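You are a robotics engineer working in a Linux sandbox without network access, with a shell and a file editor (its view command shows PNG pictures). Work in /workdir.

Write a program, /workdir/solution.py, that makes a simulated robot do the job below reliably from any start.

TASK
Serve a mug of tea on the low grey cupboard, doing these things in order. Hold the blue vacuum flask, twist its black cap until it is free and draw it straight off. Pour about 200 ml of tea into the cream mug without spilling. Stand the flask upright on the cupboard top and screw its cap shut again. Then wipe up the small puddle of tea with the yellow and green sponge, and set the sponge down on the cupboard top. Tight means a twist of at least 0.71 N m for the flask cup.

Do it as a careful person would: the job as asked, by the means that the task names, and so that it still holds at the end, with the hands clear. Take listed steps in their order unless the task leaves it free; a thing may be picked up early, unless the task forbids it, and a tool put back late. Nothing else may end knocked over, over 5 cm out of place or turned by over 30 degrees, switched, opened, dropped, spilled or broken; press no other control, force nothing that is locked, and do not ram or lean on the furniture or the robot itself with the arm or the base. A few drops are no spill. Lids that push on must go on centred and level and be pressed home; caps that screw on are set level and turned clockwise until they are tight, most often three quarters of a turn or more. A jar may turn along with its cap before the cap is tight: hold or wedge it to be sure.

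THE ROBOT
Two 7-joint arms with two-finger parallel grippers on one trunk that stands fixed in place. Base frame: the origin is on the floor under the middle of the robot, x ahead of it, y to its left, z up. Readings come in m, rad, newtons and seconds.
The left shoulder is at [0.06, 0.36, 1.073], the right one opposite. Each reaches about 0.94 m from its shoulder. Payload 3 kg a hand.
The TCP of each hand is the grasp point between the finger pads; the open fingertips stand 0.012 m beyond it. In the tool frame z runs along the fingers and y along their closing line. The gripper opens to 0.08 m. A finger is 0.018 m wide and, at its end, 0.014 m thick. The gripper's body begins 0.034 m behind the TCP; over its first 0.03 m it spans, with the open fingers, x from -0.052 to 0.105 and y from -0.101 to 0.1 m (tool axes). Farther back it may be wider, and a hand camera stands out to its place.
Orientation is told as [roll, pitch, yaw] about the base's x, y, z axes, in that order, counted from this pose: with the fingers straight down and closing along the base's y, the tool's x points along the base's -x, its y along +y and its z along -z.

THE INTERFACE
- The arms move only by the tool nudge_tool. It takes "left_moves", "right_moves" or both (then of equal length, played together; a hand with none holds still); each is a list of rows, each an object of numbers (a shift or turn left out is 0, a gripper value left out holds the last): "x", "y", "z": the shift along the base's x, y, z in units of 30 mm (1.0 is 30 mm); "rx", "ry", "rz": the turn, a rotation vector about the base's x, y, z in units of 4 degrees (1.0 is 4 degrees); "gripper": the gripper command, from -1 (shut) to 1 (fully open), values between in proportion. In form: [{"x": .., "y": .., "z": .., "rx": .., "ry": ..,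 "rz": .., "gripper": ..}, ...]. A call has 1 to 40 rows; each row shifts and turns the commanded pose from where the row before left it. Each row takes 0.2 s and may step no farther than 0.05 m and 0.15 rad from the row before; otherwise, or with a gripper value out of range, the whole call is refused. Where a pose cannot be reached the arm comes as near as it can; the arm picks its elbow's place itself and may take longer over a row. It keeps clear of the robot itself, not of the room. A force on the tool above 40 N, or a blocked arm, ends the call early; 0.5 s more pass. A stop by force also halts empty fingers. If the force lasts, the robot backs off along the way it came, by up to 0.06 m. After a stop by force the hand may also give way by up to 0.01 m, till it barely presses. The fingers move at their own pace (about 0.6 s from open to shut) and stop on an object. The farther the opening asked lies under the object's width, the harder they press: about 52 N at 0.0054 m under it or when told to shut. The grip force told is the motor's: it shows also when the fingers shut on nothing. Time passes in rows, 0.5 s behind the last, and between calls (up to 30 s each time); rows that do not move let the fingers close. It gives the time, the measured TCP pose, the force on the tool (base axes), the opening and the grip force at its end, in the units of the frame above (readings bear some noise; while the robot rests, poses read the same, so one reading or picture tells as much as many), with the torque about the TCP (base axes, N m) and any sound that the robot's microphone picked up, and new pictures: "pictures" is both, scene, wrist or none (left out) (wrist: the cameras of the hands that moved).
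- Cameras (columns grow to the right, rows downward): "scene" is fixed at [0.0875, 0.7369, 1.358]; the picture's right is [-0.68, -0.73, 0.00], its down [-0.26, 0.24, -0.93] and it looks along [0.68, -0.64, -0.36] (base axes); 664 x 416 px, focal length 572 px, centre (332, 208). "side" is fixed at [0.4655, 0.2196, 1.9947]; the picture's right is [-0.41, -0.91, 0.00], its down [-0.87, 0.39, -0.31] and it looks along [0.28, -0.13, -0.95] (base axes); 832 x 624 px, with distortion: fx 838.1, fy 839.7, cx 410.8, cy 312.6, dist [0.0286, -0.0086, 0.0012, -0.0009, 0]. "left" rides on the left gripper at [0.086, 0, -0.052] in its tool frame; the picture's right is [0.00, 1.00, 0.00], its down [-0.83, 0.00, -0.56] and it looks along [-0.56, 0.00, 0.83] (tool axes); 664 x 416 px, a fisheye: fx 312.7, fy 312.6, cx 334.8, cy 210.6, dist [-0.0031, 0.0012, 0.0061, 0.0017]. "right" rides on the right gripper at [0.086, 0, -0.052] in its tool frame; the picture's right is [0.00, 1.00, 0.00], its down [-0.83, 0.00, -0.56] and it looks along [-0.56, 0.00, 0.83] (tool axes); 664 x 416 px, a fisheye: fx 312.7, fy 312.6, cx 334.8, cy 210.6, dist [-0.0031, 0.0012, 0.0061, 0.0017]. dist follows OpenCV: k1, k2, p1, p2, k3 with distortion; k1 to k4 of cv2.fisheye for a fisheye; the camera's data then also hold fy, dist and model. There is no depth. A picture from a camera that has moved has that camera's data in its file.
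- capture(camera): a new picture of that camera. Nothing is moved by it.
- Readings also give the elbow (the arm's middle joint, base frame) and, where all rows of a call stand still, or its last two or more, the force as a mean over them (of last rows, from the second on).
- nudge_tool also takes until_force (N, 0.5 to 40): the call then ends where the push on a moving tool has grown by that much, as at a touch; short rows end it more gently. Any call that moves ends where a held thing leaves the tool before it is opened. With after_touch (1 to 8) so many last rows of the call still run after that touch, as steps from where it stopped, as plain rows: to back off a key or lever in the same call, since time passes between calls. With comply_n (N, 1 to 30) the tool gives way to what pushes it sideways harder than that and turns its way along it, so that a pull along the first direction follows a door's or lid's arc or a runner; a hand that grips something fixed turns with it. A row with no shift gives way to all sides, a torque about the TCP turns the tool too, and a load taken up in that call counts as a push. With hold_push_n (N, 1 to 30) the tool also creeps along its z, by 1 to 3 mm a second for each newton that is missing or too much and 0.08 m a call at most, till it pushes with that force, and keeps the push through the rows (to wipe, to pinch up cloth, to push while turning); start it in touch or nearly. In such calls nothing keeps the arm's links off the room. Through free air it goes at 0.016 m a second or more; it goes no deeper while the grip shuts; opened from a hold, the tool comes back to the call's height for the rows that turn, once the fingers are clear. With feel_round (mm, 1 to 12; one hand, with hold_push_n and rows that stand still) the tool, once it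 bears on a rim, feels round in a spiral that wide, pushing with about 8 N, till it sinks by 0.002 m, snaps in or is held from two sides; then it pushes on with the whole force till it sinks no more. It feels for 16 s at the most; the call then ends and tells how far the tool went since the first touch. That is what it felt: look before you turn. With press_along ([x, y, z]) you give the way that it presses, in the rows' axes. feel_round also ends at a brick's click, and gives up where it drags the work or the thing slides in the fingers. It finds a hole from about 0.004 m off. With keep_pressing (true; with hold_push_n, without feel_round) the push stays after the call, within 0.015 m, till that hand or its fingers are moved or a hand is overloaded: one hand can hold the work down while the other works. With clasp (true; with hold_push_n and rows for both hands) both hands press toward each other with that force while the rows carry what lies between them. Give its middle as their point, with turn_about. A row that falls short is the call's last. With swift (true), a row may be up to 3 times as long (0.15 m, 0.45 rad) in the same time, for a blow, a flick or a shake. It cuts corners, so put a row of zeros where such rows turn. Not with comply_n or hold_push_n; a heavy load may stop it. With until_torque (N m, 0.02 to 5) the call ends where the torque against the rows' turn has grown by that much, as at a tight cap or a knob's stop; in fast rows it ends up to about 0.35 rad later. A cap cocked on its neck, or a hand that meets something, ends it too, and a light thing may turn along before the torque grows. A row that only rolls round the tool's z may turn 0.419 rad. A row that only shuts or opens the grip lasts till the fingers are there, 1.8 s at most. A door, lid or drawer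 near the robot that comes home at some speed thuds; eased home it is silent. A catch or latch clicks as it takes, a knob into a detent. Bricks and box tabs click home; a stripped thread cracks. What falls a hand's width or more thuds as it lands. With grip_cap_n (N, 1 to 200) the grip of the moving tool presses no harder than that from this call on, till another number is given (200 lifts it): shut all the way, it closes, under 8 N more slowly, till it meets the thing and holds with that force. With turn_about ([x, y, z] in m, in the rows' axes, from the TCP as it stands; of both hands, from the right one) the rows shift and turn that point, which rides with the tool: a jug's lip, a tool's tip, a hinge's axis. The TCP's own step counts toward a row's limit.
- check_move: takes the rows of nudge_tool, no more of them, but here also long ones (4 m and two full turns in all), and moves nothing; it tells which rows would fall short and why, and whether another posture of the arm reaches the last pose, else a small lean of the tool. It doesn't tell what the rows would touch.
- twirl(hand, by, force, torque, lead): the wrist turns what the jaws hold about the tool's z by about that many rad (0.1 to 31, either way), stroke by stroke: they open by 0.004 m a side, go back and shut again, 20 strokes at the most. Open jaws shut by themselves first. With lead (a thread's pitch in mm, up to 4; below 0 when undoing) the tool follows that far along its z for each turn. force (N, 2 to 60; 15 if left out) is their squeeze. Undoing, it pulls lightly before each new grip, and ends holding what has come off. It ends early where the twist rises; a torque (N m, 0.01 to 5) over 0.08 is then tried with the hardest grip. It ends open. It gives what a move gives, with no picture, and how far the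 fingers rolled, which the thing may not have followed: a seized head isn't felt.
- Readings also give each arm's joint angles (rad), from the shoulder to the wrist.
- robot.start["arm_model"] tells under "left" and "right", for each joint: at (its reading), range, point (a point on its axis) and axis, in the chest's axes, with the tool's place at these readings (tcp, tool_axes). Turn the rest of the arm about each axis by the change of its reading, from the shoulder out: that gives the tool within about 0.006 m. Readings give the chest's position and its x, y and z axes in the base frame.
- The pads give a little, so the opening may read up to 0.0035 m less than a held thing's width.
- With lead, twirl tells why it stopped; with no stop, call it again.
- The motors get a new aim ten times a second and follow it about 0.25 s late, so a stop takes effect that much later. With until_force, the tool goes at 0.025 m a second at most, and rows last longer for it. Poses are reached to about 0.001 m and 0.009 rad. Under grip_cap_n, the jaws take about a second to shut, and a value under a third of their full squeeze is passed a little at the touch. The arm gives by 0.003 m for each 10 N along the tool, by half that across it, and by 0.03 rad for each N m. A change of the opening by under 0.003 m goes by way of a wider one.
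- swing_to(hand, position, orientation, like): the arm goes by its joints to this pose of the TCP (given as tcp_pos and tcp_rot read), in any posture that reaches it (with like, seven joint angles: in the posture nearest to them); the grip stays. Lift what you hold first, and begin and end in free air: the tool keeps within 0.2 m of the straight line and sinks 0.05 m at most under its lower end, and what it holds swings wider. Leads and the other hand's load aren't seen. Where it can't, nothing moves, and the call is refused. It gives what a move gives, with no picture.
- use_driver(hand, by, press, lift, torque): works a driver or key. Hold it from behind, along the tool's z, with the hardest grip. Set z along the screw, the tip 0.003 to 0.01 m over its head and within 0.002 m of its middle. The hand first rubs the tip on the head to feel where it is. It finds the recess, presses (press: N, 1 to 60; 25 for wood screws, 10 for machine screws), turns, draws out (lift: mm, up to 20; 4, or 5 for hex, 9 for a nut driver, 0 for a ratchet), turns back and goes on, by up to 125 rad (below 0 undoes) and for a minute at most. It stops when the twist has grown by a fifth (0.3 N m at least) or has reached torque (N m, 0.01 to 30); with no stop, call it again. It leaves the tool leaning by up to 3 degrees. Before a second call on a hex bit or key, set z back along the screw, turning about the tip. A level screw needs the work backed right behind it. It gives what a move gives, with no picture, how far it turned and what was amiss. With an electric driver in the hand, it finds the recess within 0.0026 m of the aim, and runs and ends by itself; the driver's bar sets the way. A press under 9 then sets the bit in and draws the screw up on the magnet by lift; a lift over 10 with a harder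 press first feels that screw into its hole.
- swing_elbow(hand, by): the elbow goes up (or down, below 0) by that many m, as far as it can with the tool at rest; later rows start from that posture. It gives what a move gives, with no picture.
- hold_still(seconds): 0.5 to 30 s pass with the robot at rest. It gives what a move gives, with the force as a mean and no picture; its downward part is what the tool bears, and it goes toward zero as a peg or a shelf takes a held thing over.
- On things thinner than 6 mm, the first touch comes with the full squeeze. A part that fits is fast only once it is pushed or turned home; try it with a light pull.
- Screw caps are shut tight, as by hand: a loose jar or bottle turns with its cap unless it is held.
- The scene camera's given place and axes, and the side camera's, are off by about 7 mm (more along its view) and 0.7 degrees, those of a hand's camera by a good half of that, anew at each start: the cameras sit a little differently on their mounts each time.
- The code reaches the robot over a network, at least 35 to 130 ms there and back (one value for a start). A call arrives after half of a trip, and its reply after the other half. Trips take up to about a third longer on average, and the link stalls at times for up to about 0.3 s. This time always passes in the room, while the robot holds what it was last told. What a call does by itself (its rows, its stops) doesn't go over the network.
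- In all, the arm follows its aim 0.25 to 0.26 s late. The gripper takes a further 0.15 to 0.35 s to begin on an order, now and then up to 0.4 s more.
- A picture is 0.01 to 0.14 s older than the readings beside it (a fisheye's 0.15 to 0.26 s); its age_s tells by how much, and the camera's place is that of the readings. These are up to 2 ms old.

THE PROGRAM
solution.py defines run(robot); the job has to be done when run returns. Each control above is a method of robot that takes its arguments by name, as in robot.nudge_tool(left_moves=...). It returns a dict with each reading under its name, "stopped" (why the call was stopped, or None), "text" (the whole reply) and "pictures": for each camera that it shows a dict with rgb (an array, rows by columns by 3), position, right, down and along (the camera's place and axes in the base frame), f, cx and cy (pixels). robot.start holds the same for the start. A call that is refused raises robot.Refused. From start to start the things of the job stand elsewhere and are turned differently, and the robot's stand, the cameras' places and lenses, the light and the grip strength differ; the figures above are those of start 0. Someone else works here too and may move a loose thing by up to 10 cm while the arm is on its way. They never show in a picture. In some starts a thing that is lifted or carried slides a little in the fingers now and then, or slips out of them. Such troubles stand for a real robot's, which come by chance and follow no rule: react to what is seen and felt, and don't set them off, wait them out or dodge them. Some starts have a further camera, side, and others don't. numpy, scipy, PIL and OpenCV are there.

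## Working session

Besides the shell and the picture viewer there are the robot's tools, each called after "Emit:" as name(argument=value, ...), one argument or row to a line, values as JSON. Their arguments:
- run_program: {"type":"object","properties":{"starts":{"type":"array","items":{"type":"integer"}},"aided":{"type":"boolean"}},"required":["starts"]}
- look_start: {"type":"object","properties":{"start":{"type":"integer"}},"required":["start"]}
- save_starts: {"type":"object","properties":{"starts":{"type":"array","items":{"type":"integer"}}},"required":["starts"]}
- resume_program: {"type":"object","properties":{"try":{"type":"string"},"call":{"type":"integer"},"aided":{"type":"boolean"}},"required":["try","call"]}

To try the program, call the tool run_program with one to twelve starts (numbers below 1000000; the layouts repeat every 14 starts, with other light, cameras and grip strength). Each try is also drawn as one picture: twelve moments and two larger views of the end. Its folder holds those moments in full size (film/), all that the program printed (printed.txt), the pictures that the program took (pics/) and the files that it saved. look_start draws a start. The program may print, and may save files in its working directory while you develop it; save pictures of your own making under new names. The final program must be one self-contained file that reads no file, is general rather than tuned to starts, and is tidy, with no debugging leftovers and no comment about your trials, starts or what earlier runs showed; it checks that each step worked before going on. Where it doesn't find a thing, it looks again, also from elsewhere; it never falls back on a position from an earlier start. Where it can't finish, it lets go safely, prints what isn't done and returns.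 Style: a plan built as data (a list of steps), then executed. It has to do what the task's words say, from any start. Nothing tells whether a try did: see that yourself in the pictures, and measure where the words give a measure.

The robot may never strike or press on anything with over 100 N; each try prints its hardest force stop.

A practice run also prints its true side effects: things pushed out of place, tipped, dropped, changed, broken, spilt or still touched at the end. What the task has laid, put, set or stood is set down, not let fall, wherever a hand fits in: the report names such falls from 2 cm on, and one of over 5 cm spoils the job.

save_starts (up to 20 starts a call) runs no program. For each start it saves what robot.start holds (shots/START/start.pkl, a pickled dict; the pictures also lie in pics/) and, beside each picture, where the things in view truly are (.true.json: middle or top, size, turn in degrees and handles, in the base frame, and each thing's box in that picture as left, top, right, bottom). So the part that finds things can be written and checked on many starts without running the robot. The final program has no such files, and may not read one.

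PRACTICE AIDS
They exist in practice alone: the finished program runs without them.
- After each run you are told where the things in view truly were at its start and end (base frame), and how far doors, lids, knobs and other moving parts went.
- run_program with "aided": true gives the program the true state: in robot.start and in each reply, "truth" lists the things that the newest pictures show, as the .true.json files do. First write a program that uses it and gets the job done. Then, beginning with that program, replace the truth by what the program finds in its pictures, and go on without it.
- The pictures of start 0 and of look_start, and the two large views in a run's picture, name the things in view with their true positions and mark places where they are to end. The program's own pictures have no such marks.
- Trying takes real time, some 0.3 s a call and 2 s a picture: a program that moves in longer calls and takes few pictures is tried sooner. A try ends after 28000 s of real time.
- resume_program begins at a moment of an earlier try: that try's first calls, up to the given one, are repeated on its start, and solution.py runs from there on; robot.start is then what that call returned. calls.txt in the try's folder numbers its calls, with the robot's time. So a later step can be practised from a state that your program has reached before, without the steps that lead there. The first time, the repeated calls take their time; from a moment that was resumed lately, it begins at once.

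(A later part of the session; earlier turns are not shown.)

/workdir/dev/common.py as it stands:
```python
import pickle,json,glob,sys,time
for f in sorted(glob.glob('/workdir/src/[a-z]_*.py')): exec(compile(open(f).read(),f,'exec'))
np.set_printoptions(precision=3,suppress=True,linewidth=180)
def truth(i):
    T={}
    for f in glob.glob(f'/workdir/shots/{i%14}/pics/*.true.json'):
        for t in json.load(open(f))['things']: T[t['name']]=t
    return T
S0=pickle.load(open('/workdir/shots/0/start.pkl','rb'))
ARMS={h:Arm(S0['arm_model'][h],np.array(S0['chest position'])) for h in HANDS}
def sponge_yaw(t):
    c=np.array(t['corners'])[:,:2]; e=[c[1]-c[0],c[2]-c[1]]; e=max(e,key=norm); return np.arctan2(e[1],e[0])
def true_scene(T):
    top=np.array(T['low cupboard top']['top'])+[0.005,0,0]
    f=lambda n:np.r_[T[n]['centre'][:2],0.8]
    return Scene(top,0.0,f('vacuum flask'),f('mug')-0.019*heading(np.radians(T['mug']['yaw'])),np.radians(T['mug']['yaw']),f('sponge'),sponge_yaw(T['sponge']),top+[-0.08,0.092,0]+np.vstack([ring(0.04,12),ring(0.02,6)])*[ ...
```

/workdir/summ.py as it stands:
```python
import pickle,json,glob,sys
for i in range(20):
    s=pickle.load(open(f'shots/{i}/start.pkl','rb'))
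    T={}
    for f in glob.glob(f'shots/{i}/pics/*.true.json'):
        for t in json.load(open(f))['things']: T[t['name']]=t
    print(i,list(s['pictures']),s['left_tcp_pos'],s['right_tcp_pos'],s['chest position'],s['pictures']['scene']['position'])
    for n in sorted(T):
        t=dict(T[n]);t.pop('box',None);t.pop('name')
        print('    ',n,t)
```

```bash
cd /workdir; cut -c1-260 runs/011_start0/printed.txt | head -30; cut -c1-260 runs/012_start8/printed.txt | head -50; sed -n 20,45p runs/009_start8/printed.txt | cut -c1-250
```

```text
start 111.4 [ 0.749  -0.175   1.0485] z [-0.0151  0.0084 -0.9999] j7 -0.60 w80.3 F [0.0, -0.6, 0.4] T [0.0, -0.01, -0.03] cap [ 0.75  -0.178  1.036] 147.0 0 fl [ 0.75  -0.178  0.926] 126.0 0
[ 0.178  0.56   0.112  1.328 -0.049  1.269 -0.6  ] [ 1.367  1.604 -1.393  0.988 -0.288  0.661  1.85 ]
[{'name': 'vacuum flask', 'centre': [0.75, -0.178, 0.926], 'size': [0.076, 0.076, 0.253], 'yaw': 126.0, 'tilt': 0, 'foot_top_z': [0.8, 1.053]}, {'name': 'flask cup', 'centre': [0.75, -0.178, 1.036], 'size': [0.074, 0.072, 0.066], 'yaw': 147.0, 'tilt': 0, 'foot
grip 114.0 [ 0.7499 -0.1761  1.0488] z [-0.0099  0.0068 -0.9999] j7 -0.60 w73.1 F [5.2, -1.7, 0.1] T [0.01, 0.01, 0.09] cap [ 0.749 -0.177  1.036] 147.0 0 fl [ 0.75  -0.177  0.927] 126.0 0
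ccw 114.8 [ 0.7501 -0.1757  1.0488] z [-0.0107  0.0058 -0.9999] j7 -0.62 w73.1 F [2.6, -1.4, 0.0] T [0.01, 0.04, -0.26] cap [ 0.749 -0.176  1.036] 148.0 0 fl [ 0.75  -0.177  0.927] 127.0 0
   left [-2.4, 1.1, -0.3] [-0.18, -0.08, 0.31]
ccw 115.5 [ 0.7497 -0.1752  1.0488] z [-0.0123  0.0069 -0.9999] j7 -0.63 w73.1 F [2.7, -1.1, -0.7] T [0.06, -0.11, -0.84] cap [ 0.749 -0.176  1.036] 149.0 0 fl [ 0.75  -0.176  0.927] 127.0 0
   left [-2.4, -0.1, 0.6] [-0.21, -0.1, 0.83]
ccw 116.3 [ 0.7493 -0.1748  1.0488] z [-0.0125  0.0067 -0.9999] j7 -0.64 w73.1 F [1.6, 0.0, -0.2] T [0.04, -0.02, -1.2] cap [ 0.749 -0.176  1.036] 150.0 0 fl [ 0.749 -0.175  0.927] 128.0 0
   left [0.4, -1.0, -0.3] [-0.23, -0.14, 1.2]
ccw 117.1 [ 0.749  -0.1742  1.0486] z [-0.0159  0.0052 -0.9999] j7 -0.66 w73.1 F [-0.4, 1.9, 0.6] T [-0.08, 0.14, -1.74] cap [ 0.749 -0.175  1.036] 151.0 0 fl [ 0.749 -0.175  0.927] 129.0 0
   left [1.2, -2.9, 0.2] [-0.08, -0.11, 1.77]
cw 117.8 [ 0.7493 -0.1746  1.0486] z [-0.0159  0.0054 -0.9999] j7 -0.65 w73.1 F [0.2, 0.7, 0.0] T [0.0, 0.01, -1.33] cap [ 0.749 -0.175  1.036] 150.0 0 fl [ 0.749 -0.175  0.927] 128.0 0
   left [0.3, -0.2, -0.1] [-0.1, -0.02, 1.33]
cw 118.6 [ 0.7491 -0.1755  1.0487] z [-0.013   0.0061 -0.9999] j7 -0.63 w73.1 F [2.5, -1.2, -0.6] T [-0.15, 0.05, -0.79] cap [ 0.749 -0.176  1.036] 149.0 0 fl [ 0.749 -0.176  0.927] 128.0 0
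   left [-2.8, 2.3, 1.2] [-0.08, 0.08, 0.74]
cw 119.4 [ 0.7496 -0.1761  1.0487] z [-0.0141  0.0047 -0.9999] j7 -0.62 w73.1 F [2.2, -1.3, 1.3] T [-0.09, 0.04, -0.2] cap [ 0.749 -0.177  1.036] 148.0 0 fl [ 0.75  -0.177  0.927] 127.0 0
   left [-3.6, 4.3, 0.6] [-0.02, 0.06, 0.15]
cw 120.1 [ 0.7497 -0.1763  1.0487] z [-0.0125  0.0037 -0.9999] j7 -0.60 w73.1 F [3.9, -3.6, -0.5] T [-0.12, 0.13, 0.03] cap [ 0.749 -0.177  1.036] 147.0 0 fl [ 0.75  -0.177  0.927] 126.0 0
   left [-3.7, 3.9, 1.0] [-0.12, -0.17, -0.01]
cw 120.9 [ 0.7499 -0.1761  1.0487] z [-0.0124  0.004  -0.9999] j7 -0.57 w73.1 F [2.0, -4.1, -0.4] T [0.05, 0.02, 0.05] cap [ 0.749 -0.177  1.036] 145.0 0 fl [ 0.75  -0.177  0.927] 126.0 0
   left [-2.5, 4.3, 0.9] [-0.19, -0.19, -0.1]
cw 121.7 [ 0.7498 -0.1761  1.0487] z [-0.0115  0.0052 -0.9999] j7 -0.54 w73.1 F [3.7, -3.5, 0.2] T [-0.11, 0.17, 0.09] cap [ 0.749 -0.177  1.036] 143.0 0 fl [ 0.75  -0.177  0.927] 126.0 0
   left [-5.2, 3.7, 0.7] [-0.17, -0.15, -0.04]
cw 122.4 [ 0.75   -0.1759  1.0487] z [-0.0107  0.0033 -0.9999] j7 -0.52 w73.1 F [3.8, -4.3, 0.0] T [0.03, 0.0, 0.03] cap [ 0.749 -0.177  1.036] 142.0 0 fl [ 0.75  -0.177  0.927] 126.0 0
   left [-3.3, 4.0, 0.8] [-0.22, -0.06, -0.05]
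cw 123.2 [ 0.7501 -0.1757  1.0486] z [-0.012   0.0023 -0.9999] j7 -0.49 w73.1 F [4.3, -4.8, 1.0] T [0.02, 0.03, 0.06] cap [ 0.75  -0.177  1.036] 140.0 0 fl [ 0.75  -0.177  0.927] 126.0 0
   left [-4.5, 5.0, -0.1] [-0.21, -0.09, -0.06]
ccw 124.0 [ 0.7508 -0.1763  1.0486] z [-0.0135  0.0062 -0.9999] j7 -0.51 w73.1 F [2.5, -2.8, -0.3] T [-0.15, -0.15, -0.07] cap [ 0.75  -0.177  1.036] 142.0 0 fl [ 0.75  -0.177  0.927] 126.0 0
ccw 124.7 [ 0.7504 -0.1761  1.0487] z [-0.0122  0.0045 -0.9999] j7 -0.54 w73.1 F [2.9, -3.1, -0.1] T [-0.07, 0.06, -0.05] cap [ 0.75  -0.177  1.036] 143.0 0 fl [ 0.75  -0.177  0.927] 126.0 0
start 24.7 [ 0.8294 -0.0695  0.9658] w72.6 g52.5 F [-1.0, 0.5, -1.0] Ttool [-0.05 -0.04  0.  ] off [39 -1  2] ax [-1.   -0.    0.01] -105.0 0
up 25.5 [ 0.8296 -0.0707  0.9705] w72.6 g53.1 F [-0.1, 0.2, -7.9] Ttool [-0.03  0.03  0.03] off [40  0  3] ax [-1.   -0.01  0.  ] -105.0 0
up 26.4 [ 0.8299 -0.0706  0.9804] w72.6 g53.0 F [0.5, -0.4, -8.2] Ttool [-0.01  0.02  0.  ] off [39  0  3] ax [-1. -0.  0.] -105.0 0
up 27.6 [ 0.8289 -0.071   0.9932] w72.6 g53.4 F [-1.8, 1.8, 5.3] Ttool [-0.    0.04 -0.11] off [66  0  1] ax [-1.    0.01  0.02] -103.0 1
up 28.4 [ 0.829  -0.0693  0.9933] w72.6 g53.4 F [-0.6, -1.1, -7.2] Ttool [ 0.02 -0.06  0.04] off [66 -1  0] ax [-1.    0.02  0.02] -103.0 1
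up 29.3 [ 0.8285 -0.0695  1.0057] w72.6 g52.9 F [0.5, 0.4, -7.3] Ttool [0.01 0.   0.01] off [66 -1  1] ax [-1.    0.01  0.03] -103.0 1
up 30.0 [ 0.8279 -0.0704  1.0123] w72.6 g53.0 F [-0.2, -0.6, -7.4] Ttool [ 0.01 -0.03  0.03] off [66  0  1] ax [-1.    0.01  0.02] -103.0 1
side 30.8 [ 0.8167 -0.0686  1.0124] w72.6 g52.3 F [1.0, 0.6, -7.6] Ttool [0.06 0.02 0.01] off [65 -1  0] ax [-1.    0.01  0.03] -103.0 1
side 31.5 [ 0.8036 -0.0689  1.0119] w72.6 g52.7 F [-0.6, -0.2, -8.1] Ttool [-0.    0.01  0.01] off [66 -1  1] ax [-1.    0.02  0.02] -103.0 1
side 32.3 [ 0.7921 -0.068   1.0126] w72.6 g52.8 F [0.5, 0.1, -8.7] Ttool [-0.01  0.01  0.01] off [66 -1  1] ax [-1.    0.01  0.02] -103.0 1
side 33.0 [ 0.7806 -0.068   1.0123] w72.6 g52.8 F [0.7, -0.6, -8.4] Ttool [0.04 0.01 0.06] off [66 -1  1] ax [-1.    0.02  0.02] -103.0 1
side 33.9 [ 0.7688 -0.0688  1.0126] w72.6 g52.6 F [-0.5, 0.6, -7.4] Ttool [-0.04  0.02  0.01] off [66 -1  0] ax [-1.    0.01  0.03] -103.0 1
side 34.7 [ 0.757  -0.0701  1.0125] w72.6 g52.9 F [-0.2, 0.1, -7.3] Ttool [ 0.03 -0.02  0.04] off [66 -1  1] ax [-1.    0.02  0.02] -103.0 1
side 35.4 [ 0.745  -0.0707  1.0121] w72.6 g52.6 F [0.4, 0.0, -7.7] Ttool [ 0.05 -0.03  0.03] off [66 -1  0] ax [-1.    0.01  0.03] -103.0 1
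side 36.2 [ 0.7328 -0.0703  1.0112] w72.6 g52.8 F [-0.4, -0.4, -7.6] Ttool [-0.    0.03  0.02] off [65 -1  1] ax [-1.    0.02  0.02] -103.0 1
side 36.9 [ 0.7212 -0.0702  1.0126] w72.6 g52.6 F [1.1, 0.1, -7.8] Ttool [-0.01 -0.04  0.03] off [66 -1  1] ax [-1.    0.01  0.02] -104.0 1
side 37.7 [ 0.7094 -0.0703  1.0128] w72.6 g53.2 F [0.4, -0.2, -7.2] Ttool [-0.    0.01 -0.  ] off [66 -1  1] ax [-1.    0.01  0.03] -103.0 1
still 40.2 [ 0.7097 -0.0701  1.0127] w72.6 g52.8 F [0.5, 0.6, -7.8] Ttool [ 0.01  0.02 -0.03] off [66 -1  1] ax [-1.    0.02  0.02] -103.0 1
still 42.8 [ 0.7097 -0.0701  1.0127] w72.6 g52.5 F [-0.5, 0.1, -6.9] Ttool [ 0.02 -0.02  0.02] off [66 -1  1] ax [-1.    0.02  0.02] -104.0 1
still 45.3 [ 0.7097 -0.0701  1.0127] w72.6 g52.8 F [-0.5, 0.1, -7.3] Ttool [-0.01  0.01  0.02] off [66 -1  1] ax [-1.    0.02  0.02] -104.0 1
still 47.9 [ 0.7097 -0.0701  1.0127] w72.6 g52.9 F [0.4, -0.4, -6.7] Ttool [0.01 0.04 0.01] off [66 -1  1] ax [-1.    0.02  0.02] -104.0 1
still 50.5 [ 0.7097 -0.0701  1.0127] w72.6 g52.7 F [0.4, -0.5, -8.0] Ttool [0.   0.01 0.03] off [66 -1  1] ax [-1.    0.02  0.02] -104.0 1
side 51.4 [ 0.7084 -0.04    1.0137] w72.6 g53.0 F [-0.1, 0.3, -7.7] Ttool [-0.    0.01 -0.01] off [66 -1  1] ax [-1.    0.02  0.02] -104.0 1
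side 52.4 [ 0.7104 -0.071   1.0149] w72.6 g52.8 F [-0.1, 0.2, -6.7] Ttool [ 0.01 -0.03 -0.02] off [66 -1  1] ax [-1.    0.02  0.02] -104.0 1
side 53.3 [ 0.71   -0.0408  1.0145] w72.6 g52.7 F [-0.2, 0.1, -6.9] Ttool [ 0.01 -0.01  0.  ] off [66 -1  2] ax [-1.    0.01  0.01] -104.0 1
side 54.3 [ 0.7091 -0.0729  1.0147] w72.6 g53.1 F [0.5, -0.6, -8.1] Ttool [-0.03  0.02  0.01] off [66 -1  1] ax [-1.    0.01  0.01] -104.0 1
side 55.3 [ 0.7095 -0.0415  1.0148] w72.6 g53.1 F [-0.1, -0.2, -7.4] Ttool [0.02 0.01 0.03] off [66 -1  1] ax [-1.    0.01  0.02] -104.0 1
side 56.2 [ 0.7111 -0.0688  1.0131] w72.6 g52.6 F [0.6, -0.3, -7.8] Ttool [ 0.03 -0.   -0.01] off [66 -1  2] ax [-1.    0.01  0.01] -104.0 1
side 57.2 [ 0.7097 -0.0376  1.0125] w72.6 g53.2 F [0.3, -0.6, -8.0] Ttool [0.01 0.03 0.02] off [67  0  1] ax [-1.    0.01  0.02] -104.0 1
side 58.1 [ 0.7101 -0.068   1.013 ] w72.6 g52.8 F [-0.3, -0.7, -7.7] Ttool [0.04 0.04 0.03] off [66 -1  1] ax [-1.    0.01  0.01] -104.0 1
still 68.7 [ 0.7101 -0.068   1.0126] w72.6 g52.8 F [-0.3, 0.4, -8.3] Ttool [-0.    0.01 -0.  ] off [66 -1  1] ax [-1.    0.01  0.01] -104.0 1
still 79.2 [ 0.7101 -0.068   1.0126] w72.6 g53.1 F [0.1, 0.4, -7.4] Ttool [ 0.02 -0.01 -0.02] off [66 -1  1] ax [-1.    0.01  0.01] -104.0 1
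still 89.8 [ 0.7101 -0.068   1.0126] w72.6 g52.9 F [-0.5, 0.2, -7.4] Ttool [ 0.02 -0.01  0.02] off [66 -1  1] ax [-1.    0.01  0.01] -104.0 1
still 100.3 [ 0.7101 -0.068   1.0127] w72.6 g52.4 F [-0.2, 0.1, -8.1] Ttool [ 0.01  0.05 -0.04] off [66 -1  1] ax [-1.    0.01  0.01] -104.0 1
still 110.9 [ 0.7101 -0.068   1.0126] w72.5 g52.5 F [0.1, -0.1, -7.2] Ttool [-0.03  0.04 -0.  ] off [66 -1  1] ax [-1.    0.01  0.01] -104.0 1
side 111.8 [ 0.7116 -0.0402  1.0137] w72.5 g52.9 F [0.0, -1.1, -7.4] Ttool [-0.02 -0.    0.07] off [66  0  1] ax [-1.    0.    0.01] -104.0 1
side 112.8 [ 0.7096 -0.0699  1.0122] w72.6 g52.8 F [-0.9, 0.5, -8.3] Ttool [-0.02 -0.03  0.04] off [66 -1  1] ax [-1.    0.02  0.01] -104.0 1
side 113.7 [ 0.7086 -0.0387  1.0123] w72.5 g52.8 F [0.7, -0.4, -7.0] Ttool [0.01 0.02 0.  ] off [66  0  2] ax [-1.    0.    0.01] -104.0 1
side 114.7 [ 0.7079 -0.0687  1.0111] w72.6 g52.6 F [-0.6, -0.1, -8.0] Ttool [-0.02  0.05 -0.01] off [66 -1  2] ax [-1.    0.02  0.01] -104.0 1
side 115.7 [ 0.7081 -0.0394  1.0126] w72.5 g53.0 F [-0.5, -0.8, -7.9] Ttool [ 0.   -0.01  0.04] off [66 -1  1] ax [-1.    0.01  0.01] -104.0 1
side 116.6 [ 0.7087 -0.0696  1.0125] w72.6 g52.8 F [-0.1, -0.4, -7.6] Ttool [0.02 0.01 0.02] off [66 -1  2] ax [-1.    0.02  0.  ] -104.0 1
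side 117.5 [ 0.7098 -0.0391  1.0138] w72.5 g52.4 F [0.1, -0.5, -7.1] Ttool [0.01 0.01 0.04] off [66  0  1] ax [-1.    0.01  0.01] -104.0 1
side 118.5 [ 0.7111 -0.0692  1.0132] w72.6 g52.5 F [0.4, -0.1, -7.3] Ttool [-0.   -0.01 -0.03] off [66 -1  1] ax [-1.    0.01  0.01] -104.0 1
         ~~~~^^^^^
  File "solution.py", line 999, in run
    getattr(job, step)()
    ~~~~~~~~~~~~~~~~~~^^
  File "solution.py", line 823, in take_flask
    self.stand_flask()
    ~~~~~~~~~~~~~~~~^^
  File "solution.py", line 847, in stand_flask
    body.move(hand, np.vstack([path.pos[:-3], path.pos[-1] + 0.012 * UP]), path.axes[:-2])
    ~~~~~~~~~^^^^^^^^^^^^^^^^^^^^^^^^^^^^^^^^^^^^^^^^^^^^^^^^^^^^^^^^^^^^^^^^^^^^^^^^^^^^^
  File "solution.py", line 733, in move
    raise Failed(f"the {hand} hand fell short")
<run_path>.Failed: the left hand fell short
END real 41s
```

```bash
cd /workdir; sed -n 1,19p runs/009_start8/printed.txt | cut -c1-250; python summ.py | grep -E "^[0-9]" | cut -c1-200 | head -20; cat dev/p6.py; sed -n 40,60p runs/009_start1/printed.txt | cut -c1-200
```

```text
== survey
1 2s nudge r [ 0.599 -0.197  1.334] w80.1 F[-1.5 -0.1  0.1] Tz0.01
3 3s nudge l [0.601 0.199 1.331] w79.8 F[0.1 0.8 0.2] Tz-0.02
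== take_flask
5 8s swing r [ 0.563 -0.278  1.323] w80.1 F[0.9 0.2 0.9] Tz0.0
6 10s swing r [ 0.5   -0.36   1.282] w80.1 F[ 0.5  0.2 -0.4] Tz0.0
7 12s swing l [0.65  0.014 1.298] w79.8 F[ 0.   0.8 -0.7] Tz0.0
8 15s swing l [0.756 0.057 1.205] w79.8 F[ 0.9  0.9 -0.4] Tz-0.03
9 16s swing l [ 0.796 -0.013  0.965] w79.8 F[-0.9  0.   0.5] Tz-0.01
11 17s nudge l [ 0.799 -0.016  0.965] w79.8 F[ 0.6  0.4 -0.6] Tz-0.02
13 19s nudge l [ 0.812 -0.041  0.963] w79.8 F[0.2 0.7 0.6] Tz-0.02
15 20s nudge l [ 0.823 -0.058  0.966] w79.8 F[0.  0.6 0.5] Tz0.02
17 21s nudge l [ 0.829 -0.069  0.966] w79.8 F[-1.5  1.9  1.2] Tz0.03
19 23s nudge l [ 0.83  -0.07   0.966] w72.6 F[-0.62  1.18  0.27] Tz0.02 vacuum @[39 -1  2] t0
20 24s hold_ l [ 0.83  -0.07   0.966] w72.6 F[-0.36  1.24 -0.03] Tz-0.02 vacuum @[39 -1  2] t0
21 28s nudge l [ 0.748 -0.222  0.99 ] w72.8 F[ 2.2  3.1 15.4] Tz0.02 vacuum @[61  4 -1] t6
Traceback (most recent call last):
  File "solution.py", line 1053, in run
    try: _run(spy)
0 ['scene', 'right', 'left', 'side'] [0.4848, 0.2442, 1.2327] [0.6044, -0.2444, 1.2315] [-0.0001, 0.0, 1.073] [0.0875 0.7369 1.358 ]
1 ['scene', 'right', 'left', 'side'] [0.5578, 0.1723, 1.2119] [0.4985, -0.2266, 1.2468] [-0.0001, -0.0001, 1.073] [0.0092 1.0464 1.4239]
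2 ['scene', 'right', 'left', 'side'] [0.6708, 0.184, 1.191] [0.5319, -0.3298, 1.2721] [0.0, -0.0, 1.0728] [ 0.8266 -0.9543  1.2561]
3 ['scene', 'right', 'left', 'side'] [0.5722, 0.3496, 1.2854] [0.498, -0.1467, 1.2506] [0.0, -0.0001, 1.0729] [0.1305 0.8201 1.2856]
4 ['scene', 'right', 'left', 'side'] [0.5493, 0.3051, 1.1854] [0.5729, -0.1951, 1.247] [0.0001, 0.0001, 1.0731] [0.859  1.0411 1.3223]
5 ['scene', 'right', 'left', 'side'] [0.56, 0.2015, 1.2648] [0.5236, -0.2538, 1.2487] [-0.0001, 0.0001, 1.0728] [0.0991 1.0932 1.467 ]
6 ['scene', 'right', 'left', 'side'] [0.4965, 0.2884, 1.2571] [0.6149, -0.2608, 1.1989] [0.0001, -0.0001, 1.0732] [0.1104 0.8967 1.2371]
7 ['scene', 'right', 'left', 'side'] [0.5415, 0.2727, 1.25] [0.5669, -0.1961, 1.1957] [0.0, -0.0, 1.073] [0.6944 0.9913 1.3874]
8 ['scene', 'right', 'left', 'side'] [0.5414, 0.2151, 1.2199] [0.4649, -0.2269, 1.2605] [-0.0001, 0.0, 1.073] [ 0.1287 -0.6886  1.3026]
9 ['scene', 'right', 'left', 'side'] [0.559, 0.2788, 1.1956] [0.574, -0.1842, 1.247] [-0.0002, 0.0, 1.073] [ 0.3258 -0.7791  1.2614]
10 ['scene', 'right', 'left', 'side'] [0.5094, 0.2778, 1.2306] [0.5917, -0.2509, 1.2735] [0.0001, 0.0, 1.0731] [0.7582 0.9727 1.4166]
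11 ['scene', 'right', 'left', 'side'] [0.5324, 0.2209, 1.2526] [0.5238, -0.2229, 1.2122] [0.0002, -0.0, 1.0728] [0.8575 1.0137 1.2275]
12 ['scene', 'right', 'left', 'side'] [0.5285, 0.3273, 1.2286] [0.6295, -0.1757, 1.2474] [-0.0001, -0.0002, 1.0729] [0.6942 1.0536 1.3287]
13 ['scene', 'right', 'left', 'side'] [0.6117, 0.2217, 1.2937] [0.6073, -0.3474, 1.214] [0.0, 0.0001, 1.0731] [ 0.4439 -0.8093  1.3395]
14 ['scene', 'right', 'left', 'side'] [0.4901, 0.2306, 1.2286] [0.5526, -0.1718, 1.187] [0.0001, 0.0, 1.0731] [0.7364 1.017  1.2949]
15 ['scene', 'right', 'left', 'side'] [0.6103, 0.2096, 1.273] [0.5132, -0.2466, 1.2383] [0.0001, -0.0001, 1.0732] [0.2747 0.8021 1.3647]
16 ['scene', 'right', 'left', 'side'] [0.4631, 0.145, 1.2877] [0.5675, -0.3073, 1.2565] [-0.0, -0.0, 1.0731] [ 0.3245 -0.8511  1.3359]
17 ['scene', 'right', 'left', 'side'] [0.4663, 0.2425, 1.2295] [0.5166, -0.1347, 1.1966] [0.0001, 0.0001, 1.0732] [0.1084 0.8028 1.2935]
18 ['scene', 'right', 'left', 'side'] [0.5482, 0.2891, 1.2302] [0.6342, -0.2876, 1.2506] [-0.0, 0.0001, 1.0728] [0.9091 1.3743 1.4179]
19 ['scene', 'right', 'left', 'side'] [0.4885, 0.1995, 1.1967] [0.5176, -0.1816, 1.2752] [-0.0, 0.0001, 1.073] [0.8387 0.8919 1.4384]
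exec(open('common.py').read())
for i in range(14):
    sc=true_scene(truth(i)); out=[]
    for h in HANDS:
        t=sc.mug+MUG_H*UP
        Q=viewpoints(ARMS[h],sc,OPEN_HAND,Arm.HOME,t,ARMS[OTHER[h]].balls(Arm.HOME,OPEN_HAND),1.35)
        for q in Q[:2]:
            p,R=ARMS[h].frames(q)[:2]; e=p+R@CAMERA_AT-t; out.append(f"{h[0]} d{norm(e):.2f} s{np.degrees(np.arcsin(e[2]/norm(e))):.0f} j7 {q[6]:.1f} |")
    print(i,sc.mug[:2],*out)
48 94s twirl l [ 0.65  -0.1    1.052] w72.8 F[ 0.3  0.3 -1.3] Tz-0.02 flask c@[ 0  0 12] t0 fingers rolled: -7.505 strokes: 3 stopped: it has come off its thread and is still held
49 95s nudge l [ 0.65  -0.1    1.053] w72.6 F[-0.08 -0.18 -0.56] Tz0.01 flask c@[ 0  0 12] t0
50 96s hold_ r [ 0.65  -0.102  0.967] w71.4 F[-0.03 -0.33 -0.09] Tz0.04 vacuum @[41  0  2] t0 l [ 0.65  -0.1    1.053] w72.6 F[ 0.11 -0.01 -0.23] Tz0.01 flask c@[ 0  0 12] t0
52 100s nudge l [ 0.649 -0.1    1.124] w72.6 F[-0.3 -0.4 -0.3] Tz0.03 flask c@[ 0  0 12] t0
== pour
54 REFUSED swing_to it found no way there; nothing moved
55 108s nudge l [ 0.609 -0.164  1.311] w72.6 F[ 0.1 -0.7 -1. ] Tz-0.01 flask c@[ 0  0 11] t35
56 109s swing l [ 0.609 -0.165  1.211] w72.6 F[-0.6  0.5 -0.2] Tz-0.02 flask c@[ 0  0 11] t35
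Traceback (most recent call last):
  File "solution.py", line 1053, in run
    try: _run(spy)
         ~~~~^^^^^
  File "solution.py", line 999, in run
    getattr(job, step)()
    ~~~~~~~~~~~~~~~~~~^^
  File "solution.py", line 896, in pour
    self.see_mug([self.view(self.capper, self.scene.mug + MUG_H * UP, swept)])
                  ~~~~~~~~~^^^^^^^^^^^^^^^^^^^^^^^^^^^^^^^^^^^^^^^^^^^^^^^^^
  File "solution.py", line 797, in view
    raise Failed("no place to look from")
<run_path>.Failed: no place to look from
```

```bash
cd /workdir/dev; time python p6.py; cat p5.py | head -40
```

```text
0 [ 0.694 -0.054] r d0.26 s77 j7 0.1 | r d0.44 s77 j7 -1.9 | l d0.26 s77 j7 -1.2 | l d0.26 s63 j7 -0.6 |
1 [ 0.819 -0.358] r d0.26 s77 j7 -1.3 | r d0.26 s63 j7 -0.7 | l d0.34 s34 j7 0.2 | l d0.58 s34 j7 -0.0 |
2 [ 0.916 -0.173] r d0.34 s77 j7 -1.9 | r d0.26 s49 j7 0.9 | l d0.26 s34 j7 0.1 | l d0.44 s49 j7 -1.3 |
3 [ 0.952 -0.082] r d0.34 s77 j7 -2.1 | r d0.26 s63 j7 1.5 | l d0.44 s49 j7 0.1 | l d0.44 s49 j7 -1.2 |
4 [ 0.944 -0.143] r d0.34 s77 j7 -2.0 | r d0.26 s63 j7 1.4 | l d0.44 s49 j7 -1.3 | l d0.44 s49 j7 0.0 |
5 [ 0.719 -0.205] r d0.26 s77 j7 0.0 | r d0.44 s77 j7 -1.4 | l d0.34 s63 j7 -1.4 | l d0.26 s49 j7 0.1 |
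6 [ 0.802 -0.075] r d0.26 s77 j7 1.4 | r d0.34 s77 j7 -1.5 | l d0.26 s49 j7 0.1 | l d0.34 s49 j7 -0.8 |
7 [ 0.787 -0.209] r d0.26 s77 j7 1.3 | r d0.34 s77 j7 -1.4 | l d0.34 s49 j7 0.1 | l d0.44 s49 j7 -0.8 |
8 [ 0.637 -0.158] r d0.26 s77 j7 0.0 | r d0.44 s77 j7 0.0 | l d0.26 s63 j7 0.1 | l d0.26 s49 j7 -1.4 |
9 [ 0.692 -0.126] r d0.26 s77 j7 0.0 | r d0.44 s77 j7 1.4 | l d0.26 s63 j7 0.1 | l d0.44 s63 j7 0.1 |
10 [ 0.829 -0.217] r d0.26 s77 j7 -1.7 | r d0.26 s63 j7 1.2 | l d0.34 s49 j7 0.1 | l d0.26 s34 j7 -0.9 |
11 [ 0.828 -0.236] r d0.26 s77 j7 1.4 | r d0.34 s77 j7 -1.4 | l d0.34 s49 j7 0.1 | l d0.44 s34 j7 -1.2 |
12 [ 0.797 -0.007] r d0.26 s77 j7 1.5 | r d0.34 s77 j7 -1.5 | l d0.26 s63 j7 0.1 | l d0.34 s77 j7 -1.6 |
13 [ 0.835 -0.287] r d0.26 s77 j7 1.4 | r d0.34 s77 j7 -1.5 | l d0.34 s34 j7 0.2 | l d0.58 s49 j7 0.1 |
exec(open('common.py').read())
rng=np.random.default_rng(int(sys.argv[1]))
for i in map(int,sys.argv[2:]):
    out=[]
    for k in range(8):
        sc=true_scene(truth(i)); n=lambda s:np.r_[rng.normal(size=2)*s,0]; z=rng.normal()*.004*UP+[-.003,0,0]
        sc=replace(sc,top=sc.top+z+n(.004)+[-.008,0,0],top_yaw=rng.normal()*.008,flask=sc.flask+z+n(.002),mug=sc.mug+z+n(.003),handle=sc.handle+rng.normal()*.06,sponge=sc.sponge+z+n(.003),puddle=sc.puddle+z+n(.003))
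        st=plan_station(sc,ARMS)
        out.append(f'{st.holder[0]}({st.spot[0]:.2f},{st.spot[1]:.2f}){st.cost:.1f}' if st else 'NONE')
    print(i,*out,flush=True)
real	0m2.424s
user	0m2.200s
sys	0m0.148s
```

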